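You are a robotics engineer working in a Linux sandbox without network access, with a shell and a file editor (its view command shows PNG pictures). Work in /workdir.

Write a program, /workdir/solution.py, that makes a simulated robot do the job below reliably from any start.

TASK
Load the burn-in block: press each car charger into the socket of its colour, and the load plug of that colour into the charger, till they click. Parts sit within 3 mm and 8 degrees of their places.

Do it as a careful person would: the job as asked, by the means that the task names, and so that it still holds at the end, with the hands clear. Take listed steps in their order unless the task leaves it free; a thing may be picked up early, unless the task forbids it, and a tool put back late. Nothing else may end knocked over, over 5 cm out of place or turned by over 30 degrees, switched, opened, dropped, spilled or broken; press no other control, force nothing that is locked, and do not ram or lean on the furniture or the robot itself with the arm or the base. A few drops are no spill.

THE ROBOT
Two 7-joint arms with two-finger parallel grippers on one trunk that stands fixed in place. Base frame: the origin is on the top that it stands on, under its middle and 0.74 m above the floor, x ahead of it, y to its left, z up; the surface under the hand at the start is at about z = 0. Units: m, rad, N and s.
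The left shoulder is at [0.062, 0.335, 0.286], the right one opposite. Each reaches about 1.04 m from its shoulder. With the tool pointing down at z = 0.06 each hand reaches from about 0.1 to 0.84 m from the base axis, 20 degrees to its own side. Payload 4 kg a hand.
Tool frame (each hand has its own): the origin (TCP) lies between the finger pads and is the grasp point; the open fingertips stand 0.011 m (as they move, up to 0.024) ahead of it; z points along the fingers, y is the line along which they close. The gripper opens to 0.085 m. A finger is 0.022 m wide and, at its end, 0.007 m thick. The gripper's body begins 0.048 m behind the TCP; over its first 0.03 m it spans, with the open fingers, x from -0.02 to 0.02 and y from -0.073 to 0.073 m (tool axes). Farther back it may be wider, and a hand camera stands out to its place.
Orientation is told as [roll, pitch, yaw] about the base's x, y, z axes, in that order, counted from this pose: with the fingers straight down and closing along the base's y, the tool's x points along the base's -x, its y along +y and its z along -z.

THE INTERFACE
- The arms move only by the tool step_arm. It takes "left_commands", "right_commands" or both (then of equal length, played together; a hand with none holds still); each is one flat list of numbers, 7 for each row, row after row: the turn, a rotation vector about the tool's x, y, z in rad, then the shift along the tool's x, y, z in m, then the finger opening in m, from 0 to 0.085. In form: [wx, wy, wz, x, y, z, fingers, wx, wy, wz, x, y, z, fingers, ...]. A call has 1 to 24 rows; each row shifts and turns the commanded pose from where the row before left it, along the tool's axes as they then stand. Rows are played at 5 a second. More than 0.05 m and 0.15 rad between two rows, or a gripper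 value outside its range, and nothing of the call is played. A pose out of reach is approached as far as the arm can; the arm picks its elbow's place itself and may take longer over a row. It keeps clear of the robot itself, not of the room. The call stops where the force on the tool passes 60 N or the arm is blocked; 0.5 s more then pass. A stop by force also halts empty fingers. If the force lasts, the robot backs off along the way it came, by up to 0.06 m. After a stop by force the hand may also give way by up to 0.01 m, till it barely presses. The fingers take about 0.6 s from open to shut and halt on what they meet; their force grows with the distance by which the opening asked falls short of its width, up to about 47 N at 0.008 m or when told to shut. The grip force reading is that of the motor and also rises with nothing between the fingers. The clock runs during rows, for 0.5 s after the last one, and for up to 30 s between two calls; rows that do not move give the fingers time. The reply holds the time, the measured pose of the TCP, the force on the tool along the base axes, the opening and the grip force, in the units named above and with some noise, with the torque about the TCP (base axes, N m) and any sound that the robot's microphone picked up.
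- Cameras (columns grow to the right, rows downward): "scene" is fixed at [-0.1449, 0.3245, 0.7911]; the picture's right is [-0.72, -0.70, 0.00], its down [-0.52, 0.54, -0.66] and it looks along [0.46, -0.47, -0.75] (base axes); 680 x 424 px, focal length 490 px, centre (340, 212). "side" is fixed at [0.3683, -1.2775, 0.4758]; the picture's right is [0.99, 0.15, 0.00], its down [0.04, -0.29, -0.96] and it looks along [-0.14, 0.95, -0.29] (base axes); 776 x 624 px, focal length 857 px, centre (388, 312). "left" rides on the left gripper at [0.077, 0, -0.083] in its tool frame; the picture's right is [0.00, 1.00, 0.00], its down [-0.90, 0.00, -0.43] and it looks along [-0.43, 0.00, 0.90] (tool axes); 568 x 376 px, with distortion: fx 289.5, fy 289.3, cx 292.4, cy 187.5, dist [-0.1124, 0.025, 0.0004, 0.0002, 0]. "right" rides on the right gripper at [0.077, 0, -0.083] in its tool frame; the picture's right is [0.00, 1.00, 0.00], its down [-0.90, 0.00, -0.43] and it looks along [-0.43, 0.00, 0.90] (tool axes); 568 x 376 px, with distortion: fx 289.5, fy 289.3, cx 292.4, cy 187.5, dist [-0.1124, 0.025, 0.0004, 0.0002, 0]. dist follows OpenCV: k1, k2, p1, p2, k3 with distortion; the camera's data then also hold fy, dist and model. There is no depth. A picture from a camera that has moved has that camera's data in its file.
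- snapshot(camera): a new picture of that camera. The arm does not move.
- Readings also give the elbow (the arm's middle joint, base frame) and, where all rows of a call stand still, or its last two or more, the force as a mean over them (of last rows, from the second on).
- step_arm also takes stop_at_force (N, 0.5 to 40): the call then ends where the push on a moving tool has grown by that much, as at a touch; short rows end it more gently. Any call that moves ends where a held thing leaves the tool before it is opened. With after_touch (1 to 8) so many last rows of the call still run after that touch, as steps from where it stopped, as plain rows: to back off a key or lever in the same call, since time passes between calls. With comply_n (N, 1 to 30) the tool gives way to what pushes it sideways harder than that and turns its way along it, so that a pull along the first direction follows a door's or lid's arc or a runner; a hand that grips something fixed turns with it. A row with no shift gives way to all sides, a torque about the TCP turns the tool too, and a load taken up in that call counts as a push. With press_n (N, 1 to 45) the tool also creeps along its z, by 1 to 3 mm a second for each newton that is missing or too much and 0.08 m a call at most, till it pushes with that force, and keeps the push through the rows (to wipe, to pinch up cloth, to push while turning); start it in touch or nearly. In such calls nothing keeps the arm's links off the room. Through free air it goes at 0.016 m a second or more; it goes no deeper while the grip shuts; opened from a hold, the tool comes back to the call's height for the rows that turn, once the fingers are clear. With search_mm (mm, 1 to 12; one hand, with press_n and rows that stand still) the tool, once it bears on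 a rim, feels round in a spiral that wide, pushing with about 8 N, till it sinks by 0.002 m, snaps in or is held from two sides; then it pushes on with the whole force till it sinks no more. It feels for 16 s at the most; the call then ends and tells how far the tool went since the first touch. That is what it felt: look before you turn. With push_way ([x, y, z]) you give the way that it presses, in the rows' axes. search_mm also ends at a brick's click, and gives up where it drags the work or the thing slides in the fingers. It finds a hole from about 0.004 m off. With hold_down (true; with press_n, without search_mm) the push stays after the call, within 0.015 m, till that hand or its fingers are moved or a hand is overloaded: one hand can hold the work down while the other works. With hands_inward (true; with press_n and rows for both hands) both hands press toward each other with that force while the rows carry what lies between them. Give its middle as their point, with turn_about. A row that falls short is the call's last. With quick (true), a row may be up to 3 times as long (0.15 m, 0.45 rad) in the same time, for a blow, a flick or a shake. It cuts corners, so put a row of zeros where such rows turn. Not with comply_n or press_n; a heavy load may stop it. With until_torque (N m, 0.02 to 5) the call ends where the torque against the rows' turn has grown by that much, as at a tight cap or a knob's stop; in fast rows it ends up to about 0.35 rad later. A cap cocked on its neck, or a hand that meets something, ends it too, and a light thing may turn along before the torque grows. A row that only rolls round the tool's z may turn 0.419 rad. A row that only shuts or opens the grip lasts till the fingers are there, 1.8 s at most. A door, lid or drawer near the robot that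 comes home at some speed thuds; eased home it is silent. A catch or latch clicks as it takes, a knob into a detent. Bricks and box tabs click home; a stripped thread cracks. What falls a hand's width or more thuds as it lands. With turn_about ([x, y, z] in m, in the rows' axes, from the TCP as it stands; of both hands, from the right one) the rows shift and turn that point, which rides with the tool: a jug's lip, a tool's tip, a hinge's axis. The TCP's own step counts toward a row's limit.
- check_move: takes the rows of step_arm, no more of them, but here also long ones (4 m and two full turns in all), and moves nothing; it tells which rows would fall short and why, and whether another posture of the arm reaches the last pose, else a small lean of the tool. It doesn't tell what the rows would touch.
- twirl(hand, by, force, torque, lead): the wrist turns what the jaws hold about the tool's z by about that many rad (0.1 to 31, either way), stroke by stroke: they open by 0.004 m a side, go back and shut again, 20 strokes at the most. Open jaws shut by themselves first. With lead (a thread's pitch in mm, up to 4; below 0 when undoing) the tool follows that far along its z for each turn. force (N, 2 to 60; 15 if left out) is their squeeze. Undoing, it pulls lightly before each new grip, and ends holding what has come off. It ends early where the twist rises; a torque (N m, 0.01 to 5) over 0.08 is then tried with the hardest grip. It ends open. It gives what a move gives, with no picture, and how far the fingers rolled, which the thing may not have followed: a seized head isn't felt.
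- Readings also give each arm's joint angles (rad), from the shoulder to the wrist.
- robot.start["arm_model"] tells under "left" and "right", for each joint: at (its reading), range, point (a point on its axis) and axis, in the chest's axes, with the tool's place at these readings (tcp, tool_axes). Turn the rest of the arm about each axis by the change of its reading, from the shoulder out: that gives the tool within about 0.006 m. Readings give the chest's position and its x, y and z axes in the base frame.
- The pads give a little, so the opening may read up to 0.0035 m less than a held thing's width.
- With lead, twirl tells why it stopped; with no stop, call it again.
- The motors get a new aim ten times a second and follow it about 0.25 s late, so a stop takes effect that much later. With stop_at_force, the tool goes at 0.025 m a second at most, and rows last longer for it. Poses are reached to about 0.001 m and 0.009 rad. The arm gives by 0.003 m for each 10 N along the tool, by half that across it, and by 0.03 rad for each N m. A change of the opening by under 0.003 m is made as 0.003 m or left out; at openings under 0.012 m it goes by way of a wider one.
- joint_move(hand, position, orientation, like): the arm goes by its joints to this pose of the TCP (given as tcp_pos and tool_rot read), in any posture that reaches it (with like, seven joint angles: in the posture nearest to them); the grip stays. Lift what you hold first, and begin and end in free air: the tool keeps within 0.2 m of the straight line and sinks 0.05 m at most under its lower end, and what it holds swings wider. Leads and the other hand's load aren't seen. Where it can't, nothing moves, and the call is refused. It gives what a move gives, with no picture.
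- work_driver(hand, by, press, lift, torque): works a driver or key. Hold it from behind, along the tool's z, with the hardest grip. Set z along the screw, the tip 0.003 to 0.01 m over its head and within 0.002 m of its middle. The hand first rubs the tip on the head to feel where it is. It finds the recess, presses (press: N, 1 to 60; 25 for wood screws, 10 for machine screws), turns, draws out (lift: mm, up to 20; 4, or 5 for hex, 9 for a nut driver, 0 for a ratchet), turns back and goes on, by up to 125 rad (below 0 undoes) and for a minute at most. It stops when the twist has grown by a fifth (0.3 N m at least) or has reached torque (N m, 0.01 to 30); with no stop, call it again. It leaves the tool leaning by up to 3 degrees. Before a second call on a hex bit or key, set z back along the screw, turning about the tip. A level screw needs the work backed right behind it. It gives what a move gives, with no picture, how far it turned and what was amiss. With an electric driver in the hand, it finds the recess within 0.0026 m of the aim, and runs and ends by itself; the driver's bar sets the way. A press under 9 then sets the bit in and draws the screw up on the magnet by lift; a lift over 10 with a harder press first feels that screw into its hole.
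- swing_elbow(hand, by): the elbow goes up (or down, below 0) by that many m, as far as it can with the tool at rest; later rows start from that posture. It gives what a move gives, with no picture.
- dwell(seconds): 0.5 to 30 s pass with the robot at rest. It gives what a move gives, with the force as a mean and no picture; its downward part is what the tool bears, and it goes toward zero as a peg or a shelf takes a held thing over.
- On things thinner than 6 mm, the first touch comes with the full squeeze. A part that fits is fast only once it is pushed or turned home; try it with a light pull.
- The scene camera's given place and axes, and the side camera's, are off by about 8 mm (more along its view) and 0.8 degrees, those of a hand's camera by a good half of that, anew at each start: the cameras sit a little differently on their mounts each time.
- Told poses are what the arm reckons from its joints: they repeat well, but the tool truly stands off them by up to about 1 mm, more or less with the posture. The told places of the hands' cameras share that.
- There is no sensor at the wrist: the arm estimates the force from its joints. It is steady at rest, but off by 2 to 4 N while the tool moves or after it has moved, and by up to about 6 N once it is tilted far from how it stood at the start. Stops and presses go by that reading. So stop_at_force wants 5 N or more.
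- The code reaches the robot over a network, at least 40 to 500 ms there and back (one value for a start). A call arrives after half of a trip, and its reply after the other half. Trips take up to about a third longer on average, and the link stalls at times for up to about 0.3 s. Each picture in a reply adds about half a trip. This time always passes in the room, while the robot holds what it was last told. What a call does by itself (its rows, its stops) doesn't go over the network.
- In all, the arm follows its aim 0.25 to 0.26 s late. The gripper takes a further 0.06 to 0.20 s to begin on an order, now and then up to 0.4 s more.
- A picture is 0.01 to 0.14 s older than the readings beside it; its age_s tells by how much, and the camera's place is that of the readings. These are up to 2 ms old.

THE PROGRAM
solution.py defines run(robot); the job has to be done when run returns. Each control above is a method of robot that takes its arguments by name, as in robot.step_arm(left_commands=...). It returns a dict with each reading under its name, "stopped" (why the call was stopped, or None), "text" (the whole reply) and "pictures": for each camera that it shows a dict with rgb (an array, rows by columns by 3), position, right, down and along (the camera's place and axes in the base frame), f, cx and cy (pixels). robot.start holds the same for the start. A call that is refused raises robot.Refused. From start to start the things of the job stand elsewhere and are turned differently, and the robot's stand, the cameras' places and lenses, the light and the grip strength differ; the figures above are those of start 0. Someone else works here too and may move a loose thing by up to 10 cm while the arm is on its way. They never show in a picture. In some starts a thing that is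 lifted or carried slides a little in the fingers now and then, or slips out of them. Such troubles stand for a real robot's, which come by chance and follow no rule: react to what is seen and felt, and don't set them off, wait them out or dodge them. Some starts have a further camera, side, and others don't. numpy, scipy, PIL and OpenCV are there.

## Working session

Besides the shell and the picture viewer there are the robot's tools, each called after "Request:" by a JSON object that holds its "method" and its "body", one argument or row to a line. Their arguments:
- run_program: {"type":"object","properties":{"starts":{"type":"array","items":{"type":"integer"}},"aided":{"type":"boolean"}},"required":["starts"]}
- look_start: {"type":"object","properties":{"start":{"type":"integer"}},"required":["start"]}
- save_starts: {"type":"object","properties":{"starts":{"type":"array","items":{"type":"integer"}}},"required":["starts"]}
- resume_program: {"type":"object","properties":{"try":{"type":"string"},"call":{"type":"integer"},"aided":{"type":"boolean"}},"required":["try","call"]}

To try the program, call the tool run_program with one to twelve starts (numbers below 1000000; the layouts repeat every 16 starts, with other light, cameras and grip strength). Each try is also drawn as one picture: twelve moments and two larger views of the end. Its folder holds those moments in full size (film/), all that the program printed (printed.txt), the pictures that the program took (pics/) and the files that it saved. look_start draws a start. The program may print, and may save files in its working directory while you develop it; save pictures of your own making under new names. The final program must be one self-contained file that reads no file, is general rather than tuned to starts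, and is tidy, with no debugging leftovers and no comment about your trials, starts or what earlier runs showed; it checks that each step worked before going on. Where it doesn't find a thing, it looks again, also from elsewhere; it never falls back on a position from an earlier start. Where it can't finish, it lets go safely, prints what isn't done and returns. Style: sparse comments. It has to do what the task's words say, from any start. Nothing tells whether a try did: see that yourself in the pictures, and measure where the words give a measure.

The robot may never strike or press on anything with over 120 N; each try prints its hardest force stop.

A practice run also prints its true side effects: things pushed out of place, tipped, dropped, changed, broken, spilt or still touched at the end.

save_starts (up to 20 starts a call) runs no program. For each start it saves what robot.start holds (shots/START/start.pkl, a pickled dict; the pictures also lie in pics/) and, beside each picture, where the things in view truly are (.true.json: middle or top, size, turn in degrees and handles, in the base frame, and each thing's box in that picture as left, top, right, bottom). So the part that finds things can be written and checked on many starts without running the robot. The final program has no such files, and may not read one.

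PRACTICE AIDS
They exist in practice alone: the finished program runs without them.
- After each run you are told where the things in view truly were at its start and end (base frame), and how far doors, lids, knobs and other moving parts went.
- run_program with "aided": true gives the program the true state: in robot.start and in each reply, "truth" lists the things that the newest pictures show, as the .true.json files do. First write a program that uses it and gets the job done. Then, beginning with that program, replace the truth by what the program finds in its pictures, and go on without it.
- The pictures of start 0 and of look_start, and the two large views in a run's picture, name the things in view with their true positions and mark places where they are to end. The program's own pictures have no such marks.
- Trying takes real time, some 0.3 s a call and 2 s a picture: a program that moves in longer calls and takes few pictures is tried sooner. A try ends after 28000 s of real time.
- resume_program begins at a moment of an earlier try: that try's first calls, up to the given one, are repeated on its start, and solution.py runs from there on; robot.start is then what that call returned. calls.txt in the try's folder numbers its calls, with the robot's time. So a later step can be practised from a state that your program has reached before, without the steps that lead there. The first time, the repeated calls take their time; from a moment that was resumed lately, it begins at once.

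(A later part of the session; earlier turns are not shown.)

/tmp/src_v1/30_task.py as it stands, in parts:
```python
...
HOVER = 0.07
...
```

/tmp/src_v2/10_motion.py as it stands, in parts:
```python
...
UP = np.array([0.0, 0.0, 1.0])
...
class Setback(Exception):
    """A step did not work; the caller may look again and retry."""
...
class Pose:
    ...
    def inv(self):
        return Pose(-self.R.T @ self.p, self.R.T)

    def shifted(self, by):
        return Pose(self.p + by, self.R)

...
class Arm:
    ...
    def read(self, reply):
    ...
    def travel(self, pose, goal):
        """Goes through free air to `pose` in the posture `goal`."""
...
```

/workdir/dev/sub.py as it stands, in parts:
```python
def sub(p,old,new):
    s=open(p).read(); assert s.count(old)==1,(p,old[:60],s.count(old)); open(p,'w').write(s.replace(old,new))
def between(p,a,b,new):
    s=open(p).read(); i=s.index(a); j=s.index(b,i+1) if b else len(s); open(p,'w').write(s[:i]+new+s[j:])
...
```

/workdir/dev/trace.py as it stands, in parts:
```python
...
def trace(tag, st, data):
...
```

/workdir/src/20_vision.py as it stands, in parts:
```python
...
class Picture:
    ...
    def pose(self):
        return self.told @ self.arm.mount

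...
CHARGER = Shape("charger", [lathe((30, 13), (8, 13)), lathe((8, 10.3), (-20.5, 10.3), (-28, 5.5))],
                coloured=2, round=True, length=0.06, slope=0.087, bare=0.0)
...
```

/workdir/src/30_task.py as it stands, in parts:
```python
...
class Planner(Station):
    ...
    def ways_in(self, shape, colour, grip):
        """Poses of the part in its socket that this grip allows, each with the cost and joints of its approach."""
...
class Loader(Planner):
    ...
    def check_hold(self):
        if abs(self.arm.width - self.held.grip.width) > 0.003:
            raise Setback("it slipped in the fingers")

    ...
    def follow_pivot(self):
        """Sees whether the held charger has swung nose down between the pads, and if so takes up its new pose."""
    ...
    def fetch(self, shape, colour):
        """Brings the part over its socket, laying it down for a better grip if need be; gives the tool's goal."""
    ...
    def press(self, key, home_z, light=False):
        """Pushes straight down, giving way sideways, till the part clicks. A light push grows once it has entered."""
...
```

```bash
cd /workdir && cat src/25_grips.py
```

```text
# ---------------------------------------------------------------- ways to hold a part

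@dataclass
class Hold:
    """Two faces to pinch: the way across them, their distance, points on them, and points that the pads must miss."""
    cost: float
    across: tuple
    width: float
    contact: np.ndarray
    shunned: np.ndarray = None


def spots(x, y, z):
    return lattice(*(np.arange(low, high + 0.1, 2.0) for low, high in (x, y, z))) / 1000


HOLDS = {CHARGER: [Hold(0.0, (1, 0, 0), 0.026, spots((0, 0), (0, 0), (9, 29))),
                   Hold(0.5, (1, 0, 0), 0.0206, spots((0, 0), (0, 0), (-20, 6)), spots((-8, 8), (-8, 8), (8, 8))),
                   Hold(0.6, (0, 0, 1), 0.06, spots((-1, 1), (-1, 1), (0, 0)))],
         PLUG: [Hold(0.0, (1, 0, 0), 0.02, spots((0, 0), (-5, 5), (-11.5, 20.5))),
                Hold(0.2, (0, 1, 0), 0.012, spots((-9, 9), (0, 0), (-11.5, 20.5))),
                Hold(0.6, (0, 0, 1), 0.043, spots((-3, 3), (-1, 1), (0, 0)))]}
HOVER = 0.07
LEANS = np.radians([0, 12, -12, 25, -25, 36, -36, 45, -45, 53, -53, 62, -62, 72, -72])


@dataclass
class Grip:
    """The tool's pose in the part's frame. `direct` grips leave the part free to be plugged in."""
    tool: Pose
    width: float
    direct: bool


@dataclass
class Reach:
    """How an arm gets to a pose: in which posture, along which line, and with the fingers how far open."""
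    cost: float
    tool: Pose
    way: np.ndarray
    opening: float
    joints: np.ndarray = None

    @property
    def hover(self):
        return self.tool.shifted(HOVER * self.way)


def stances(part):
    """Ways to turn the hand for a part, as cost, hold, axes, and whether the part could go straight to its socket."""
    shape, axis = part.shape, part.pose.R[:, 2]
    trusted = part.sure and (part.flat or shape.round or axis[2] > 0.9)
    for hold in HOLDS[shape]:
        if shape.round and not hold.across[2]:
            level = frame(axis, UP + 0.001)[:, 0]
            closings = [(0.0, turn(axis, roll) @ level) for roll in np.radians(np.arange(-90, 90, 10))]
        else:
            across = part.pose.R @ hold.across
            closings = [(skew, turn(frame(across, UP + 0.001)[:, 0], skew) @ across)
                        for skew in (0, 0.09, -0.09, 0.18, -0.18)]
        for (skew, closing), lean in itertools.product(closings, LEANS):
            if abs(closing[2]) < 0.6:
                R = frame(turn(closing, lean) @ frame(closing, -UP)[:, 1], closing)
                cost = hold.cost + 3 * abs(skew) + 1.5 * abs(closing[2]) + 0.8 * abs(lean)
                slant = np.arccos(np.clip(-R[:, 2] @ axis, -1, 1))
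                if abs(np.cos(slant)) < 0.93:
                    yield cost + 2.0 + 3 * max(0.0, abs(slant - np.pi / 2) - 0.8), hold, R, False
                if trusted and slant < 1.17 and not skew and not hold.across[2]:
                    yield cost + 1.8 * max(0.0, slant - 0.8), hold, R, True


def seats(part, hold, R, direct):
    """The places of the TCP at which the pads hold the part, and what each costs."""
    to_tool = part.pose.R.T @ R
    contact = hold.contact @ to_tool * [1, 0, 1]
    low, high = contact.min(0), contact.max(0)
    tips = lattice(np.arange(low[0] - 0.008, high[0] + 0.009, 0.002), [0.0],
                   np.arange(low[2] + 0.003, high[2] + 0.012, 0.001))

    def depth(points):
        offset = tips[:, None] - points
        return np.minimum(0.011 - np.abs(offset[..., 0]), offset[..., 2])

    usable = (depth(contact).max(1) > 0.0028) & (tips[:, 2] < low[2] + 0.03)
    if hold.shunned is not None:
        usable &= depth(hold.shunned @ to_tool).max(1) < -0.001
    if direct:
        usable &= tips @ to_tool[2] - 0.011 * abs(to_tool[2, 0]) > part.shape.bare
    tips = tips[usable]
    inside = depth(contact)
    share = (inside > 0.001) / (inside > 0.001).sum(1, keepdims=True)
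    middle = share @ contact
    spread = np.sqrt(np.abs(share @ (contact ** 2).sum(1) - (middle ** 2).sum(1)))
    lever = np.linalg.norm((middle - 0.004 * to_tool[2])[:, [0, 2]], axis=1)
    costs = 200 * np.maximum(0.007 - inside.max(1), 0) + 120 * np.maximum(0.006 - spread, 0) + 20 * lever
    return part.pose.p + (tips - [0, 0, fingertip(hold.width)]) @ R.T, costs


def roomiest(arm, R, places, costs, width, span, cargo):
    """Of these places for a tool with these axes, the best reach that leaves room for the fingers and `cargo`."""
    def gap(points, shift=0.0):
        return arm.obstacles.gap(places[:, None] + shift + points @ R.T, most=0.006)

    free = gap(finger_points(width)) > 0.001 if len(places) else []
    if not np.any(free):
        return None
    order = np.flatnonzero(free)[np.argsort(costs[free])]
    order = np.append(order[:10], order[10::max(1, len(order) // 30)])
    places, costs, best = places[order], costs[order], None
    for (detour, way), spare in itertools.product(((0.0, UP), (0.4, -R[:, 2])), (0.016, 0.011, 0.007)):
        floor = detour + 700 * max(0.0, 0.006 - spare / 2)
        steps = np.outer([0.004 / max(way[2], 0.2), 0.012, 0.025, 0.045, HOVER], way)
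        if best and best.cost <= costs[0] + floor:
            continue
        if detour and arm.obstacles.gap(np.vstack(cargo + steps[1:, None])) < -0.001:
            continue
        fingers = finger_points(span + spare)
        room = np.minimum(np.min([gap(fingers, step) for step in steps], axis=0), spare / 2 - 0.001)
        total = np.where((room > 0.0015) & (gap(fingers) > 0.001), costs, np.inf)
        total += detour + 700 * np.maximum(0.005 - room, 0)
        if total.min() < (best.cost if best else np.inf):
            best = Reach(total.min(), Pose(places[total.argmin()], R), way, span + spare)
    return best


def postures(arm, reach, sides=(1, -1)):
    """The reach with the hand one way round and the other, where the arm can make it."""
    for side in sides:
        tool = Pose(reach.tool.p, reach.tool.R * [side, side, 1])
        room = min(arm.body_gap(tool.shifted(step * reach.way)) for step in (0, HOVER / 2, HOVER))
        choice = room > 0.005 and arm.posture(tool.shifted(HOVER * reach.way), tool)
        if choice:
            cost = reach.cost + 0.15 * choice[0] + 60 * max(0.0, 0.015 - room)
            yield Reach(cost, tool, reach.way, reach.opening, choice[1])
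```

```bash
cd /workdir && sed -n 1,420p src/30_task.py
```

```text
# ---------------------------------------------------------------- the work station

RESTING_Z, HOME_Z = 0.072, {CHARGER: 0.055, PLUG: 0.0975}
PARKED = {"left": ((0.12, 0.72, 0.27), 0.5, 0), "right": ((0.15, -0.7, 0.27), np.pi, 0)}
SWEEP = [((0.38, -0.2, 0.27), np.pi, 0), ((0.4, -0.4, 0.27), np.pi, 0), ((0.38, 0.05, 0.27), np.pi, 0),
         ((0.35, -0.1, 0.27), 0, 0.4), ((0.35, -0.35, 0.27), 0, 0.4), ((0.38, 0.25, 0.27), np.pi, 0)]
SURVEY = [((0.08, -0.22, 0.2), np.pi, -0.1), ((0.02, 0, 0.2), np.pi, -0.2), ((0.06, 0.2, 0.2), np.pi, 0.1),
          ((0.05, 0, 0.16), np.pi / 2, 0.3), ((0.03, -0.2, 0.2), 0, 0.5), ((0.02, 0, 0.2), 0, 0.5),
          ((0, 0.22, 0.2), 0, 0.5)]
FURTHER = [((0.14, 0.15, 0.24), np.pi, 0.3), ((0.14, -0.15, 0.24), np.pi, 0.3), ((-0.02, 0.15, 0.22), np.pi, -0.2),
           ((-0.02, 0.3, 0.24), np.pi, -0.1), ((-0.02, -0.3, 0.22), np.pi, -0.3), ((0.05, 0, 0.16), -np.pi / 2, 0.3)]


def tool_at(position, yaw, pitch):
    return Pose(np.array(position, float), turn(UP, yaw) @ turn((0, 1, 0), pitch) @ TOOL_DOWN)


@dataclass
class Held:
    shape: Shape
    colour: str
    grip: Grip


class Station:
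    """What is known of the bench, and how to learn more of it."""

    def __init__(self, robot):
        self.robot = robot
        self.right, self.left = Arm(robot, "right"), Arm(robot, "left")
        self.arm = self.right
        self.block = self.scenery = self.held = self.lost_at = None
        self.leads, self.misfires = [], []
        self.fixed, self.sockets, self.seated = {}, {}, {}
        self.clicked = set()

    def update(self, without=None):
        """Gives the arms their obstacles: the room, the other arm when parked, and all parts but one."""
        parts = []
        for lead in best_apart(self.leads) + [Sighting(*key, pose, 1.0) for key, pose in self.seated.items()]:
            if lead.merit > 0.55 and not (without and lead.near(without, 0.03)):
                parts += lead.shape.solids(lead.pose)
        for arm, solids in self.fixed.items():
            arm.obstacles = Obstacles(solids + parts)

    def snapshot(self):
        return Picture(self.robot.snapshot(camera=self.arm.name)["pictures"][self.arm.name], self.arm)

    def note(self, picture):
        """Drops the leads that this picture belies and adds those that it shows."""
        def gone(lead):
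            pixels = picture.pixels(lead.pose(np.outer([-0.006, 0.004, 0.014], UP)))
            return (picture.sees(pixels).all() and self.scenery.in_sight(lead.pose.p[None], picture.pose.p).all()
                    and sample(picture.patches(lead.colour), pixels[None]).min() < 0.5)

        def loose(lead):
            return not any(colour == lead.colour and np.linalg.norm(lead.pose.p - pose.p) < 0.03
                           for (_, colour), pose in self.seated.items())

        new = [s for colour in COLOURS for s in sightings(picture, colour, self.scenery) if loose(s)]
        self.leads = best_apart([lead for lead in self.leads if not gone(lead)] + new, by_shape=True)
        self.update()
        return new

    def forget(self, part):
        self.leads = [lead for lead in self.leads if not lead.near(part, 0.03)]

    def lookouts(self, places, origin):
        for place in places:
            with contextlib.suppress(Setback):
                self.arm.go(origin @ tool_at(*place))
                yield self.snapshot()

    def prepare(self):
        """Parks the left arm, finds the block, calibrates the camera on it and notes where the parts lie."""
        right, left = self.right, self.left
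        stand = stand_solids() + [right.pedestal(), left.pedestal()]
        for arm in (right, left):
            arm.slide(Pose(np.array([min(arm.pose.p[0], 0.42), arm.pose.p[1], 0.26]), arm.pose.R), step=0.04)
        left.obstacles = Obstacles(unseen_solids() + stand + right.solids(right.q))
        left.go(tool_at(*PARKED["left"]))
        left.parked = left.q
        right.obstacles = Obstacles(unseen_solids() + stand + left.solids(left.parked))
        right.parked = right.posture(tool_at(*PARKED["right"]))[1]

        pictures, rings = [], []
        for picture in self.lookouts(SWEEP, Pose(np.zeros(3))):
            pictures.append(picture)
            rings += [(picture, *ring) for ring in rings_in(picture).items()]
            if socket_row(rings):
                break
        else:
            raise Setback("the burn-in block was not found")
        block, places = socket_row(rings)
        right.obstacles = Obstacles(fixture_solids(block) + room_solids(block) + stand + left.solids(left.parked))
        for picture in self.lookouts(SURVEY, block):
            pictures.append(picture)
            rings += [(picture, *ring) for ring in rings_in(picture).items()]
        self.block = block = calibrate(right, rings, block, places)
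        self.sockets = {colour: block @ Pose(np.array([0, y, 0])) @ spun(np.pi / 2) for colour, y in places.items()}
        self.scenery = Scenery(block, room_solids(block) + stand)
        for arm, other in ((right, left), (left, right)):
            self.fixed[arm] = fixture_solids(block) + room_solids(block) + stand + other.solids(other.parked)
        for picture in pictures:
            self.note(picture)

    def park(self):
        self.arm.travel(self.arm.chain.forward(self.arm.parked)[0], self.arm.parked)

    def work_with(self, arm):
        if arm is not self.arm:
            self.park()
            self.arm = arm

    def view(self, target, earlier=(), distance=0.18, slant=0.5, along=UP):
        """Takes a picture of `target` at about that slant, from a direction like `along` and unlike earlier ones."""
        self.work_with(self.right)
        arm, options = self.arm, []
        for yaw, pitch, roll in itertools.product(np.arange(12) * np.pi / 6, (0.45, 0.15, -0.15, -0.45, 0.75),
                                                  (0, 0.4, -0.4)):
            R = turn(UP, yaw) @ turn((0, 1, 0), pitch) @ turn((1, 0, 0), roll) @ TOOL_DOWN
            camera = arm.camera_pose(Pose(np.zeros(3), R))
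            swing = Rotation.from_matrix(R @ arm.pose.R.T).magnitude()
            for side, height in itertools.product((0, 0.4, -0.4), (-0.15, -0.35, 0.05)):
                ray = camera.R @ unit([side, height, 1])
                cost = 3 * abs(np.arccos(-ray[2]) - slant) + 0.4 * abs(side) + abs(height + 0.15) + 0.4 * swing
                cost += 2 * (1 - abs(ray @ along))
                cost += sum(30 * max(0.0, ray @ unit(target - picture.pose.p) - 0.8) for picture in earlier)
                options += [(cost + 15 * further, Pose(target - ray * (distance + further) - camera.p, R), ray)
                            for further in (0.0, 0.08)]
        good = []
        for cost, pose, ray in sorted(options, key=lambda option: option[0]):
            line = target - np.outer(np.linspace(0.04, distance, 15), ray)
            choice = arm.obstacles.gap(line) > 0.01 and arm.hand_gap(pose, WIDE_OPEN) > 0.02 and arm.posture(pose)
            if choice:
                good.append((cost + 0.4 * choice[0], pose, choice[1]))
            if len(good) == 12:
                break
        if not good:
            raise Setback("there is no place to look from")
        arm.travel(*min(good, key=lambda option: option[0])[1:])
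        if arm.opening < WIDE_OPEN:
            arm.fingers(WIDE_OPEN)
        return self.snapshot()

    def neighbours(self, part):
        return [lead for lead in best_apart(self.leads) if lead.colour != part.colour and lead.merit > 0.5
                and np.linalg.norm(lead.pose.p - part.pose.p) < 0.06]

    def believe(self, part):
        self.forget(part)
        self.leads.append(part)

    def study(self, lead):
        """Looks closely at a lead till it is plain what lies there and how; gives that, or None."""
        pictures, part = [], lead
        for slant in (0.5, 0.6, 0.7):
            guess = part if part.merit > 0.35 else lead
            self.believe(guess)
            self.update()
            face = UP if guess.shape.round else guess.pose.R[:, 1]
            pictures.append(self.view(guess.pose.p, pictures, slant=slant, along=face))
            self.forget(guess)
            here = [s for s in self.note(pictures[-1]) if s.near(lead, 0.035)]
            sets = [pictures] if len(pictures) < 3 else [pictures[1:], pictures[::2]]
            part = max((examine(views, s, self.scenery, bool(self.neighbours(s)))
                        for s in here + [guess] for views in sets), key=merit_of)
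            trace("study", self, (part, len(pictures)))
            if (part.sure or len(pictures) == 3) and part.merit > (0.75 if len(pictures) == 1 else 0.6):
                for other in self.neighbours(part) if len(pictures) > 1 else ():
                    other = examine(pictures[-2:], other, self.scenery, True)
                    if other.merit > 0.6:
                        self.believe(other)
                self.believe(part)
                return part
            if part.merit < 0.35 and len(pictures) > 1 and not here:
                break
        self.forget(lead)
        return None

    def search(self):
        """Looks at what is known, at where a part was lost and at the whole bench, giving the merit worth a look."""
        if self.lost_at is not None:
            spot, self.lost_at = np.append(self.lost_at[:2], 0.03), None
            with contextlib.suppress(Setback):
                self.note(self.view(spot, distance=0.27, slant=0.35))
        yield 0.6
        self.work_with(self.right)
        for picture in self.lookouts(SURVEY + FURTHER, self.block):
            self.note(picture)
            yield 0.6
        yield 0.35

    def find(self, shape, colour):
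        ruled_out = []
        for least in self.search():
            for _ in range(4):
                leads = [lead for lead in self.leads if lead.colour == colour and not any(map(lead.near, ruled_out))]
                leads = [lead for lead in leads if lead.shape is shape and lead.merit > least
                         and not any(lead.near(other) and other.merit > lead.merit + 0.25 for other in leads)]
                if not leads:
                    break
                ruled_out.append(max(leads, key=merit_of))
                with contextlib.suppress(Setback):
                    part = self.study(ruled_out[-1])
                    if part and part.shape is shape:
                        return part
        raise Setback("it was not found")

    def home(self, shape, colour):
        return self.sockets[colour].shifted(HOME_Z[shape] * UP)

    def look_at_charger(self, colour):
        """Notes how the charger stands in this socket, with x along its slot; gives that, or None."""
        foot, pictures = self.sockets[colour].p, []
        self.seated.setdefault((CHARGER, colour), self.home(CHARGER, colour).shifted(0.025 * UP))
        self.update()
        for _ in range(2):
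            pictures.append(self.view(foot + 0.095 * UP, pictures, distance=0.15))
            slot, score = find_slot(pictures[-1], foot, (0.085, 0.097, 0.109))
            trace("slot", self, (slot, score, foot))
            if score > 0.7 and np.linalg.norm((slot.p - foot)[:2]) < 0.0035:
                self.seated[CHARGER, colour] = Pose(foot + (slot.p[2] - foot[2] - 0.03) * UP, slot.R)
                break
        else:
            del self.seated[CHARGER, colour]
        self.update()
        return self.seated.get((CHARGER, colour))

    def look_at_plug(self, colour):
        """Notes how the plug stands in this charger; gives that, or None."""
        home, pictures = self.home(PLUG, colour), []
        self.seated[PLUG, colour] = home.shifted(0.005 * UP)
        self.update()
        for _ in range(2):
            pictures.append(self.view(home.p + 0.015 * UP, pictures, distance=0.16, slant=0.8))
            pose, merit = max((fit_pose(pictures, PLUG, colour, home.shifted(z * UP), STANDING, self.scenery)
                               for z in (0.0, 0.006)), key=lambda fit: fit[1])
            _, bare = match_slot(pictures[-1], self.home(CHARGER, colour)((0, 0, 0.03)))
            trace("plug", self, (pose, merit, home, bare))
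            if bare < 0.76 and merit > 0.3 and -0.004 < pose.p[2] - home.p[2] < 0.011:
                self.seated[PLUG, colour] = pose
                break
        else:
            del self.seated[PLUG, colour]
        self.update()
        return self.seated.get((PLUG, colour))


class Planner(Station):
    """Chooses grips and places."""

    def ways_in(self, shape, colour, grip):
        """Poses of the part in its socket that this grip allows, each with the cost and joints of its approach."""
        arm, socket = self.right, self.sockets[colour]
        if shape is PLUG:
            slot = self.seated.get((CHARGER, colour), socket)
            skew = wrap(angle_about(UP, socket.R[:, 0], slot.R[:, 0]), np.pi)
            skew -= np.clip(skew / 2, -0.02, 0.02)
            home, yaws = self.home(PLUG, colour), (skew, skew + np.pi)
        else:
            home, yaws = socket.shifted(RESTING_Z * UP), np.arange(12) * np.pi / 6
        for yaw in yaws:
            tool = home @ spun(yaw) @ grip.tool
            if arm.hand_gap(tool, grip.width + 0.012, loaded=False) > 0.003 and arm.body_gap(tool) > 0.015:
                choice = arm.posture(tool.shifted(HOVER * UP), tool, tool.shifted(-0.015 * UP))
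                if choice:
                    yield choice[0] + 3 * abs(tool.R[:, 2] @ self.block.R[:, 1]), tool, choice[1]

    def plan_pick(self, arm, part, ceiling=np.inf, direct_only=False):
        """The best reach for a part that costs less than `ceiling`, with its grip; or None."""
        best = None
        for cost, hold, R, direct in sorted(stances(part), key=lambda stance: stance[0]):
            if cost + 0.4 > ceiling:
                break
            if arm is not self.right if direct else direct_only:
                continue
            span = hold.width if hold.shunned is None else np.ptp(part.shape.points[:, 0])
            found = roomiest(arm, R, *seats(part, hold, R, direct), hold.width, span, part.pose(part.shape.points))
            for reach in postures(arm, found) if found and cost + found.cost < ceiling else ():
                reach.cost += cost + sum(1.5 for tool in self.misfires if np.trace(tool.R.T @ reach.tool.R) > 2.8
                                         and np.linalg.norm(tool.p - reach.tool.p) < 0.02)
                grip = Grip(part.pose.inv() @ reach.tool, hold.width, direct)
                if reach.cost < ceiling and (not direct or any(self.ways_in(part.shape, part.colour, grip))):
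                    best, ceiling = (reach, grip), reach.cost
        return best

    def plan_lay(self):
        """A free place on the mat for the held part, if can be one from which it can go straight to its socket."""
        arm, shape, grip, options = self.arm, self.held.shape, self.held.grip, []
        others = [lead.pose.p for lead in self.leads if lead.merit > 0.55]
        rolls = np.arange(0, 2 * np.pi, np.pi / 18 if shape.round else np.pi / 2)
        for heading, roll in itertools.product(np.arange(12) * np.pi / 6, rolls):
            pose = shape.lying((0, 0), heading, 0.0, roll)
            tool = pose @ grip.tool
            if tool.R[2, 2] < -0.25 and abs(tool.R[2, 1]) < 0.4:
                awkward = 0.3 * Rotation.from_matrix(tool.R @ arm.pose.R.T).magnitude() + 3 * abs(tool.R[2, 1])
                awkward += tool.R[2, 2] + (0.0 if shape.round else abs(pose.R[2, 0]))
                for x, y in itertools.product((0.125, 0.16), np.arange(-0.15, 0.16, 0.05)):
                    at = self.block((x, y, MAT_Z))
                    crowding = max([0.0] + [0.11 - np.linalg.norm(at - p) for p in others])
                    options.append((awkward + 40 * crowding + 2 * np.linalg.norm(at - arm.pose.p), pose.shifted(at)))
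        unfit, fallback = set(), None
        for _, pose in sorted(options, key=lambda option: option[0]):
            place, points = tuple(np.round([*pose.p, *pose.R[:, 2]], 3)), pose(shape.points)
            if place in unfit or arm.obstacles.gap(points + 0.02 * UP) < 0.012:
                continue
            tool, drops = pose @ grip.tool, np.arange(0.0005, 0.009, 0.002)
            found = roomiest(arm, tool.R, tool.p + np.outer(drops, UP), 200 * drops, grip.width, grip.width, points)
            for reach in postures(arm, found, sides=(1,)) if found else ():
                laid = Sighting(shape, self.held.colour, pose, 1.0, flat=True, sure=True)
                if self.plan_pick(self.right, laid, ceiling=1.7 + 0.04 * len(unfit), direct_only=True):
                    return reach, laid
                unfit.add(place)
                fallback = fallback or (reach, laid)
            if len(unfit) > 40:
                break
        if not fallback:
            raise Setback("there is no free place to lay it")
        return fallback

    def plan_from_above(self, standing, home, depth, width, spins):
        """Tool poses that meet the back of a standing part, turn it by one of `spins` and press it home."""
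        arm, options = self.right, []
        for yaw, lean, spin in itertools.product(np.arange(12) * np.pi / 6, (0, 0.25, -0.25, 0.5, -0.5), spins):
            R = tool_at((0, 0, 0), yaw, lean).R
            tip, edge = fingertip(width) * R[:, 2], -0.011 * np.sign(R[2, 0].round(3)) * R[:, 0]
            contact = tip + (0.7 * edge * UP if width else edge)
            options.append((2 * abs(lean) + abs(spin), Pose(-depth * UP - contact, R), spin))
        best = None
        for cost, tool, spin in sorted(options, key=lambda option: option[0]):
            if best and cost > best[0]:
                break
            turning = [Pose(standing, home.R) @ spun(-spin * share) @ tool for share in (1, 0.66, 0.33, 0)]
            pressed = home @ tool
            if min(arm.hand_gap(pose, width + 0.014) for pose in turning + [pressed]) > 0.003:
                choice = arm.posture(turning[0].shifted(0.04 * UP), *turning, pressed.shifted(-0.012 * UP))
                if choice and (not best or cost + 0.3 * choice[0] < best[0]):
                    best = cost + 0.3 * choice[0], turning, pressed, choice[1]
        if not best:
            raise Setback("its socket can't be reached from above")
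        return best[1:]


class Loader(Planner):
    """Makes the moves."""

    def descend(self, tool, way=UP, force=10):
        """Comes in a straight line to `tool`, gently over the last stretch; tells whether it got there."""
        arm = self.arm
        if arm.slide(tool.shifted(0.025 * way), step=0.015, stop_at_force=15):
            arm.slide(tool, step=0.005, stop_at_force=force)
        return (arm.pose.p - tool.p) @ way < 0.0025

    def withdraw(self, way=UP):
        self.arm.slide(self.arm.aim.shifted(HOVER * way), step=0.015)

    def shut_on(self, tool, width, way=UP):
        arm = self.arm
        if self.descend(tool, way):
            arm.settle(tool)
            arm.fingers(0.0)
            if abs(arm.width - width) < 0.0035:
                return
            arm.fingers(max(arm.width, width) + 0.01)
        self.withdraw(way)
        raise Setback("the grip missed")

    def let_go(self, way=UP, spare=0.012):
        """Eases off, opens the fingers a little and takes the hand away."""
        arm = self.arm
        arm.slide(arm.pose, rows=2)
        arm.fingers(arm.width + spare)
        self.held, arm.load = None, np.empty((0, 3))
        self.withdraw(way)
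        self.update()

    def pick(self, part, laid):
        self.update(without=part)
        arm = self.right
        plan = (laid and self.plan_pick(arm, part, direct_only=True)) or self.plan_pick(arm, part)
        helped = self.plan_pick(self.left, part, ceiling=plan[0].cost - 2.0 if plan else np.inf)
        if helped:
            arm, plan = self.left, helped
        if not plan:
            raise Setback("there is no way to grip it")
        reach, grip = plan
        trace("plan", self, (part, arm, reach, grip))
        self.update()
        self.work_with(arm)
        arm.travel(reach.hover, reach.joints)
        arm.fingers(reach.opening)
        self.misfires.append(reach.tool)

        picture = self.snapshot()
        pose, merit = fit_pose([picture], part.shape, part.colour, part.pose, FLAT, self.scenery)
        moved = np.abs(pose(part.shape.points) - part.pose(part.shape.points)).max()
        trace("check", self, (merit, moved))
        if moved > (0.006 if arm is self.right else 0.012) or merit < 0.3:
            self.forget(part)
            self.lost_at = part.pose.p
            if arm is self.right:
                self.note(picture)
            raise Setback("it is no longer where it was")
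        if arm is self.left or merit < 0.55:
            pose = part.pose
        self.shut_on(pose @ grip.tool, grip.width, reach.way)
        self.misfires.pop()

        # The pads have squared the part up and centred it between them.
        inside, planned = arm.pose.inv() @ pose, grip.tool.inv()
        in_hand = Pose(inside.p * [1, 0, 1] + planned.p * [0, 1, 0], planned.R)
        self.held = Held(part.shape, part.colour, Grip(in_hand.inv(), arm.width, grip.direct))
        arm.load = in_hand(part.shape.points)
        self.forget(part)
        self.update()
        trace("gripped", self, None)
        self.withdraw(reach.way)
```

```bash
cd /workdir && sed -n '421,$p' src/30_task.py
```

```text
        self.check_hold()

    def check_hold(self):
        if abs(self.arm.width - self.held.grip.width) > 0.003:
            raise Setback("it slipped in the fingers")

    def lay_down(self):
        reach, laid = self.plan_lay()
        self.arm.travel(reach.hover, reach.joints)
        self.descend(reach.tool, reach.way, force=7)
        self.leads.append(laid)
        self.let_go(reach.way, reach.opening - self.held.grip.width)

    def follow_pivot(self):
        """Sees whether the held charger has swung nose down between the pads, and if so takes up its new pose."""
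        arm, held = self.arm, self.held
        picture, pads = self.snapshot(), arm.pose @ Pose(np.array([0, 0, fingertip(arm.width) - 0.008]))
        pose = arm.pose @ held.grip.tool.inv()
        axis = unit(np.cross(arm.pose.R[:, 2], pose.R[:, 2]))

        def fit(angle):
            R = turn(axis, angle)
            start = Pose(pads.p + R @ (pose.p - pads.p), R @ pose.R)
            freedom = np.append(np.full(3, 0.002), 0.003 + 0.1 * np.abs(axis))
            return fit_pose([picture], CHARGER, held.colour, start, freedom, self.scenery, (0.005, 0.003, 0.002))

        (_, at_rest), (found, merit) = fit(0.0), max(map(fit, np.arange(0, 1.1, 0.25)), key=lambda fit: fit[1])
        angle = angle_about(axis, pose.R[:, 2], found.R[:, 2])
        trace("pivot", self, (at_rest, merit, angle))
        if angle < 0.25 or merit < max(0.45, at_rest + 0.12):
            return False
        held.grip.tool = found.inv() @ arm.pose
        arm.load = held.grip.tool.inv()(CHARGER.points)
        return True

    def fetch(self, shape, colour):
        """Brings the part over its socket, laying it down for a better grip if need be; gives the tool's goal."""
        for turns in range(3):
            self.pick(self.find(shape, colour), laid=turns > 0)
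            if self.held.grip.direct:
                break
            self.lay_down()
        else:
            raise Setback("no grip on it suits")
        for _ in range(2):
            way = min(self.ways_in(shape, colour, self.held.grip), key=lambda way: way[0], default=None)
            if not way:
                raise Setback("its socket can't be reached")
            _, tool, joints = way
            self.arm.travel(tool.shifted(HOVER * UP), joints)
            self.check_hold()
            trace("hover", self, None)
            if not (shape is CHARGER and self.follow_pivot()):
                return tool
        raise Setback("it keeps sliding in the fingers")

    def press(self, key, home_z, light=False):
        """Pushes straight down, giving way sideways, till the part clicks. A light push grows once it has entered."""
        arm, idle = self.arm, self.arm.force * [1, 1, 0]
        arm.sounds.clear()
        while not arm.sounds and arm.pose.p[2] > home_z - 0.007 and arm.aim.p[2] > home_z - 0.03:
            spare = (23 if light and arm.pose.p[2] > home_z + 0.005 else 55) - arm.force[2]
            sideways = (arm.force - idle) * [1, 1, 0]
            step = 0.0001 * (sideways - sideways.clip(-3, 3)) - min(0.003, 0.00025 * spare) * UP
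            if spare < 3 or np.linalg.norm(sideways) > 12 or not arm.slide(arm.aim.shifted(step), rows=2):
                break
            trace("press", self, home_z)
        if any("snap" in sound or "click" in sound for sound in arm.sounds):
            self.clicked.add(key)
        trace("pressed", self, key in self.clicked)

    def push_home(self, shape, colour):
        """Presses a part that stands in its place with the tips of the shut fingers."""
        arm, standing, back = self.arm, self.seated[shape, colour], shape.length / 2 * UP
        self.update(without=Sighting(shape, colour, standing, 1.0))
        turning, pressed, joints = self.plan_from_above(standing.p + back, self.home(shape, colour).shifted(back),
                                                        0.0, 0.0, [0.0])
        self.update()
        arm.travel(turning[0].shifted(0.04 * UP), joints)
        arm.fingers(0.0)
        self.descend(turning[0].shifted(0.003 * UP))
        self.press((shape, colour), pressed.p[2])
        arm.slide(arm.pose.shifted(HOVER * UP), step=0.015)

    def drop_in_charger(self, colour):
        tool = self.fetch(CHARGER, colour)
        arm = self.arm
        arm.slide(tool.shifted(0.036 * UP), step=0.015, stop_at_force=12)
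        arm.settle(tool.shifted(0.036 * UP))
        arm.slide(arm.aim.shifted(-0.038 * UP), step=0.005, stop_at_force=12)
        trace("dropped", self, tool)
        self.check_hold()
        if arm.pose.p[2] > tool.p[2] + 0.012:
            raise Setback("it did not enter its socket")
        self.let_go()

    def turn_and_press_charger(self, colour):
        """Takes the resting charger from above, turns its slot along the row and presses it home."""
        arm, seen, home = self.arm, self.seated[CHARGER, colour], self.home(CHARGER, colour)
        back, twist = 0.03 * UP, wrap(angle_about(UP, seen.R[:, 0], home.R[:, 0]), np.pi)
        self.update(without=Sighting(CHARGER, colour, seen, 1.0))
        turning, pressed, joints = self.plan_from_above(seen.p + back, home.shifted(back), 0.014, 0.026,
                                                        [twist, twist - np.copysign(np.pi, twist)])
        self.update()
        arm.travel(turning[0].shifted(0.04 * UP), joints)
        arm.fingers(0.04)
        self.shut_on(turning[0], 0.026)
        for tool in turning[1:]:
            arm.slide(tool)
        slot, score = match_slot(self.snapshot(), seen.p + back)
        twist = wrap(angle_about(UP, slot.R[:, 0], home.R[:, 0]), np.pi)
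        trace("turned", self, (score, twist))
        if score > 0.7 and abs(twist) > 0.1:
            self.let_go()
            raise Setback("it did not turn with the fingers")
        self.press((CHARGER, colour), pressed.p[2])
        self.let_go()

    def push_in_plug(self, colour):
        """Feels for the slot with light pushes, to either side if need be, and presses home where it sinks most."""
        tool = self.fetch(PLUG, colour)
        arm, across, heights = self.arm, self.sockets[colour].R[:, 1], {}

        def push(miss, light):
            above = tool.shifted(0.014 * UP + miss * across)
            arm.slide(above, step=0.015, stop_at_force=15)
            arm.settle(above)
            trace("above", self, above)
            self.press((PLUG, colour), tool.p[2], light)
            self.check_hold()
            heights[miss] = arm.pose.p[2] - tool.p[2]
            if (PLUG, colour) in self.clicked or (abs(heights[miss]) < 0.003 and arm.force[2] > 45):
                self.let_go()
                return True
            arm.slide(arm.pose.shifted((above.p[2] - arm.pose.p[2]) * UP))
            if heights[miss] < 0.003:
                raise Setback("it tipped in the fingers")
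            return False

        for miss in (0.0, -0.0022, 0.0022, -0.0044, 0.0044):
            if push(miss, light=True):
                return
            if max(heights.values()) > min(heights.values()) + 0.0009:
                break
        if not push(min(heights, key=lambda miss: heights[miss] + 0.15 * abs(miss)), light=False):
            raise Setback("it did not enter the slot")

    def is_home(self, shape, colour):
        slack = 0.004 if (shape, colour) in self.clicked else 0.001
        return self.seated[shape, colour].p[2] < self.home(shape, colour).p[2] + slack

    def load(self, shape, colour, again):
        """Puts one part in its place and sees that it is home."""
        look, put_in = ((self.look_at_charger, self.drop_in_charger) if shape is CHARGER
                        else (self.look_at_plug, self.push_in_plug))
        key = shape, colour
        if not (again and look(colour)):
            self.clicked.discard(key)
            put_in(colour)
            if not look(colour):
                raise Setback("it is not in its place")
        if shape is CHARGER and key not in self.clicked:
            self.turn_and_press_charger(colour)
            if not look(colour):
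                raise Setback("it is not in its place")
        if not (key in self.clicked and self.is_home(*key)):
            self.push_home(*key)
            if not (look(colour) and self.is_home(*key)):
                raise Setback("it did not click home")
        self.seated[key] = Pose(self.home(*key).p, self.seated[key].R)
        self.lost_at = None

    def recover(self):
        """Leaves the hand empty and in free air."""
        arm = self.arm
        for _ in range(3):
            with contextlib.suppress(Setback):
                arm.slide(arm.pose, rows=2)
                if self.held and arm.width < 0.006:
                    self.held, arm.load, self.lost_at = None, np.empty((0, 3)), arm.pose.p
                self.update()
                if arm.hand_gap(arm.pose) < 0.015:
                    self.withdraw()
                if self.held:
                    self.lay_down()
                return
        self.lost_at = arm.pose.p
        self.descend(arm.pose.shifted(-arm.pose.p[2] * UP), force=7)
        self.let_go()

    def load_all(self, steps):
        """Works through the steps, striking off those that are done; what fails is tried again later."""
        tried = set()
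        for shape, colour in itertools.product((CHARGER, CHARGER, PLUG, PLUG, CHARGER, PLUG), COLOURS):
            for _ in range(3):
                if (shape, colour) not in steps or (shape is PLUG and (CHARGER, colour) in steps):
                    break
                try:
                    self.load(shape, colour, (shape, colour) in tried)
                    steps.remove((shape, colour))
                except Setback as setback:
                    print(f"Retrying the {colour} {shape.name}: {setback}")
                    self.recover()
                tried.add((shape, colour))


def run(robot):
    loader = Loader(robot)
    steps = list(itertools.product((CHARGER, PLUG), COLOURS))
    try:
        loader.prepare()
        trace("prepared", loader, None)
        loader.load_all(steps)
        loader.park()
    except Setback as setback:
        print(f"Stopped: {setback}")
    for shape, colour in steps:
        print(f"Not done: the {colour} {shape.name}.")
```

```bash
cd /workdir && cat dev/h2.py && cat dev/trace.py && cat dev/sum.py && cat dev/sub.py && cat dev/lib2.py
```

```text
exec(open('/workdir/dev/lib2.py').read())
res=[]
def trace(tag,st,data): res.append(data)
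for f in sorted(sum((glob.glob(f'/workdir/runs/{a}*/log.pkl') for a in sys.argv[1:]),[])):
    run=f.split('/')[-2]; P,sc,d=load(run)
    for l in d['log']:
        if l.get('tag')=='hover' and l['held'][0]=='charger':
            arm=FakeArm(); arm.mount=Pose(*l['mount']); arm.pose=Pose(*l['pose']); arm.width=l['width']
            st=Loader.__new__(Loader); st.arm=arm; st.scenery=sc; st.snapshot=lambda:Picture(l['shot']['pictures']['right'],arm)
            st.held=Held(CHARGER,l['held'][1],Grip(Pose(l['held'][2],l['held'][3]),l['width'],True))
            p0=arm.pose@st.held.grip.tool.inv(); side=abs(unit(p0.p-arm.pose(CAMERA_AT))[2])<.7
            t=min([t for t in l['shot']['truth'] if t['name']=='car charger'],key=lambda t:np.linalg.norm(t['centre']-p0.p))
            r=st.follow_pivot(); p1=arm.pose@st.held.grip.tool.inv(); a=res[-1]
            if r or t['tilt']>3 or a[2]>0.1: print(run,l['n'],l['held'][1],'side' if side else 'back','true',t['tilt'],f'{a[0]:.2f} {a[1]:.2f} {np.degrees(a[2]):.0f}',r,np.round((t['centre']-p1.p)*1000,1))
print(len(res))


# ---- dev only
import pickle, time, traceback
LOG = []
class Proxy:
    def __init__(s, robot):
        s._r = robot; s.start = robot.start; s.Refused = robot.Refused; s.n = 0; s.truth = robot.start.get('truth'); s.time = 0
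    def __getattr__(s, name):
        def call(**kw):
            try: r = getattr(s._r, name)(**kw)
            except s.Refused as e:
                LOG.append(dict(n=s.n, call=name, args=kw, refused=str(e))); say(f'[{s.n}] refused {name}', str(e)[:40]); raise
            s.n += 1; s.time = r.get('time', s.time)
            if r.get('truth') is not None: s.truth = r['truth']
            LOG.append(dict(n=s.n, call=name, args=kw, reply={k: v for k, v in r.items() if k != 'arm_model'}))
            if r.get('stopped') and not kw.get('stop_at_force'): print(f'[{s.n}] STOP', name, r['stopped'][:150])
            if r.get('heard') and 'snap' not in str(r['heard']): print(f'[{s.n}] heard', r['heard'])
            return r
        return call
def true_part(st, p, name=None):
    T = [t for t in (st.robot.truth or []) if t['name'] in ('car charger', 'load plug') and (name is None or name in t['name'])]
    t = min(T, key=lambda t: np.linalg.norm(np.array(t['centre']) - p), default=None)
    return t if t and np.linalg.norm(np.array(t['centre']) - p) < 0.04 else None
def mm(v): return '(' + ','.join(f'{1000*x:.1f}' for x in np.ravel(v)) + ')'
VERBOSE = 1
SHOTS = ('gripped', 'hover', 'turned')
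def say(*a): LINES.append(' '.join(map(str, a)))
LINES = []
def trace(tag, st, data):
    r, arm = st.robot, st.arm
    shot = None
    if tag in SHOTS:
        shot = r._r.snapshot(camera=arm.name); r.n += 1
        if shot.get('truth') is not None: r.truth = shot['truth']
    LOG.append(dict(n=r.n, tag=tag, shot=shot, pose=(arm.pose.p, arm.pose.R), aim=(arm.aim.p, arm.aim.R), force=arm.force, width=arm.width,
                    mount=(arm.mount.p, arm.mount.R), block=st.block and (st.block.p, st.block.R),
                    held=st.held and (st.held.shape.name, st.held.colour, st.held.grip.tool.p, st.held.grip.tool.R, st.held.grip.width), arm=arm.name))
    head = f'[{r.n} t{r.time:.0f}] {tag}'
    if tag == 'prepared': say(head, mm(st.block.p), len(st.leads))
    elif tag in ('hover', 'above') and st.held:
        pose = arm.pose @ st.held.grip.tool.inv(); t = true_part(st, pose.p, st.held.shape.name)
        say(head, st.held.colour, st.held.shape.name, f'w{arm.width*1000:.1f}', t and ('err ' + mm(np.array(t['centre']) - pose.p) + f" tilt {t['tilt']} yaw {t['yaw']}"))
    elif tag == 'dropped': say(head, mm(arm.pose.p - data.p))
    elif tag == 'press': CURVE.append(f'{(arm.pose.p[2]-data)*1000:.1f}:{arm.force[2]:.0f}')
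    elif tag == 'pressed': say(head, data, ' '.join(CURVE), 'side', np.round(arm.force[:2])); CURVE.clear()
    elif tag == 'slot':
        slot, score, top = data
        say(head, f'{score:.2f}', mm(slot.p - top), f'{np.degrees(wrap(angle_about(UP, st.block.R[:, 1], slot.R[:, 0]), np.pi)):.1f}deg')
    elif tag == 'study':
        part, n = data; t = true_part(st, part.pose.p)
        say(head, part.colour, part.shape.name, f'n{n} m{part.merit:.2f}', 'flat' if part.flat else f'free{np.degrees(np.arcsin(part.pose.R[2,2])):.0f}', 'sure' if part.sure else '?', mm(part.pose.p), t and ('true ' + t['name'] + mm(np.array(t['centre']) - part.pose.p) + f" tilt {t['tilt']}"))
    elif tag == 'plan':
        part, a, rc, g = data
        say(head, a.name, f"{'D' if g.direct else 's'} {rc.cost:.1f} w{g.width*1000:.0f}+{(rc.opening-g.width)*1000:.0f} lean{np.degrees(np.arccos(-rc.tool.R[2,2])):.0f}{'^' if rc.tool.R[2,0]>0 else 'v'}{'' if rc.way[2]>.999 else ' slant'}", 'tool-in-part', mm(g.tool.p))
    elif tag == 'check': say(head, f'm{data[0]:.2f} moved {data[1]*1000:.1f}')
    elif tag == 'plug': say(head, f'm{data[1]:.2f}', mm(data[0].p - data[2].p), f'slot {data[3]:.2f}')
    elif tag == 'pivot': say(head, f'{data[0]:.2f} {data[1]:.2f} {np.degrees(data[2]):.0f}')
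    elif tag == 'turned': say(head, f'{data[0]:.2f} {np.degrees(data[1]):.1f}deg')
    elif tag not in ('turned', 'gripped'): say(head, data if data is not None else '')
CURVE = []
_run = run
def run(robot):
    p = Proxy(robot)
    global print
    _print = print
    def print(*a): _print(f'[{p.n}]', *a); say('**', *a)
    try: _run(p)
    except Exception: print(traceback.format_exc()[-900:])
    print(f'end t={p.time:.0f}')
    open('trace.txt', 'w').write('\n'.join(LINES) + '\n')
    pickle.dump(dict(start={k: v for k, v in robot.start.items() if k != 'pictures'}, log=LOG), open('log.pkl', 'wb'))
import sys,glob,re,numpy as np
for pat in sys.argv[1:]:
  for f in sorted(glob.glob(f'/workdir/runs/{pat}*/trace.txt')):
    print('==',f.split('/')[-2]); L=open(f).read().split('\n'); peak=[]
    for k,l in enumerate(L):
        show=l.startswith('**') and 'STOP' not in l or 'pressed False' in l or 'plan left' in l
        v=lambda pat: np.array(re.search(pat+r'\(([-\d.,]+)\)',l).group(1).split(','),float)
        if ' hover ' in l and 'err' in l: show|=np.linalg.norm(v('err '))>3.2 or int(re.search(r'tilt (\d+)',l).group(1))>3
        if ' hover ' in l and 'err' not in l: show=True
        if ' study ' in l and k+1<len(L) and ' plan ' in L[k+1]: show|='true' not in l or np.linalg.norm(v(r'true [a-z ]+'))>3.2 or '?' in l
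        if ' check ' in l: m=re.search(r'm([\d.]+) moved ([\d.]+)',l); show|=float(m.group(1))<0.6 or float(m.group(2))>3
        if '] slot ' in l: show|=0.45<float(l.split()[3])<0.8
        if '] plug ' in l: show|=0.3<float(l.split()[3][1:])<0.5
        if '] turned ' in l: show|=float(l.split()[3])>0.7 and abs(float(l.split()[4][:-3]))>3
        if 'pressed True' in l: peak.append(max(int(x) for x in re.findall(r':(-?\d+)',l)))
        if show: print('  ',l[:150].replace('; the commanded pose is now the measured one',''))
    print('   peaks',peak)
def sub(p,old,new):
    s=open(p).read(); assert s.count(old)==1,(p,old[:60],s.count(old)); open(p,'w').write(s.replace(old,new))
def between(p,a,b,new):
    s=open(p).read(); i=s.index(a); j=s.index(b,i+1) if b else len(s); open(p,'w').write(s[:i]+new+s[j:])
M='/workdir/src/10_motion.py'; V='/workdir/src/20_vision.py'; G='/workdir/src/25_grips.py'; T='/workdir/src/30_task.py'
exec(open('/workdir/dev/lib.py').read())
def posed(r,a='right'): return Pose(np.array(r[a+'_tcp_pos']),Rotation.from_euler('xyz',r[a+'_tool_rot']).as_matrix()@TOOL_DOWN)
@functools.lru_cache(2)
def load(run):
    """pictures by call number (with .truth), and the scenery"""
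    d=pickle.load(open(glob.glob(f'/workdir/runs/{run}/log.pkl')[0],'rb')); P={}; last=None
    prep=[l for l in d['log'] if l.get('tag')=='prepared'][0]; block=Pose(*prep['block'])
    for l in d['log']:
        r=l.get('reply')
        if r and 'right_tcp_pos' in r: last=r
        if r and l['call']=='snapshot':
            c=l['args']['camera']; arm=FakeArm(); arm.mount=Pose(*prep['mount']) if c=='right' else arm.mount
            arm.pose=posed(last,c); arm.width=last[c+'_grip_width']
            P[l['n']]=functools.partial(mk,r['pictures'][c],arm,r.get('truth'))
    peds=[rod((0.062,y,0),(0.062,y,0.33),0.05) for y in (-.335,.335)]
    return P,Scenery(block,room_solids(block)+stand_solids()+peds),d
def mk(data,arm,truth):
    p=Picture(data,arm); p.truth=truth; return p
def crop(p,at,items=(),r=70,scale=2,colour='white',text=''):
    u,v=np.int32(p.pixels(np.array(at))); im=draw(p,items,scale)
    lk=cv2.resize(np.uint8(np.clip(p.patches(colour)*140,0,255)),None,fx=scale,fy=scale)
    out=[]
    for a in (im,np.dstack([lk]*3)):
        a=np.pad(a,((r*scale,)*2,(r*scale,)*2,(0,0))); out.append(a[v*scale:(v+2*r)*scale,u*scale:(u+2*r)*scale])
    o=np.ascontiguousarray(np.vstack(out)); cv2.putText(o,text,(4,14),0,0.45,(255,255,0)); return o
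```

```bash
cd /workdir && ls && ls runs && cat build.sh
```

```text
__pycache__
base.py
build.sh
dev
e1.py
e2.py
e3.py
e4.py
e5.py
e6.py
e7.py
geo.py
grid.py
kin.py
meas.py
mk.sh
mont.py
pics
runs
shots
show.py
solution.py
src
start0
002_start0
003_start0
004_start0
005_start0
006_start0
007_start0
008_start0
009_start0
010_start0
011_start1
011_start2
011_start3
011_start4
011_start5
011_start6
011_start7
011_start8
012_start10
012_start11
012_start12
012_start13
012_start14
012_start15
012_start9
013_start0
014_start0
015_start0
016_start0
017_start1
017_start2
017_start3
017_start4
018_start0
018_start1
019_start10
019_start11
019_start12
019_start5
019_start6
019_start7
019_start8
019_start9
#!/bin/bash
cd /workdir; cat src/*.py "$@" > solution.py; python3 -m py_compile solution.py
```

```bash
cd /workdir && cat > /tmp/ed.py <<'EOF'
exec(open('/workdir/dev/sub.py').read())
sub(T,'''    def follow_pivot(self):
        """Sees whether the held charger has swung nose down between the pads, and if so takes up its new pose."""''','''    def check_pivot(self):
        """Sees whether the held charger has swung far nose down between the pads."""''')
between(T,'        if angle < 0.25 or merit < max(0.45','    def fetch(','''        if angle > 0.45 and merit > max(0.45, at_rest + 0.2):
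            held.grip.tool = found.inv() @ arm.pose
            arm.load = held.grip.tool.inv()(CHARGER.points)
            raise Setback("it swung round in the fingers")

''')
between(T,'        for _ in range(2):\n            way = min(self.ways_in','    def press(','''        way = min(self.ways_in(shape, colour, self.held.grip), key=lambda way: way[0], default=None)
        if not way:
            raise Setback("its socket can't be reached")
        _, tool, joints = way
        self.arm.travel(tool.shifted(HOVER * UP), joints)
        self.check_hold()
        trace("hover", self, None)
        if shape is CHARGER:
            self.check_pivot()
        return tool

''')
EOF
python /tmp/ed.py && ./build.sh dev/trace.py && grep -n "pivot" src/30_task.py
```

```text
434:    def check_pivot(self):
449:        trace("pivot", self, (at_rest, merit, angle))
472:            self.check_pivot()
```

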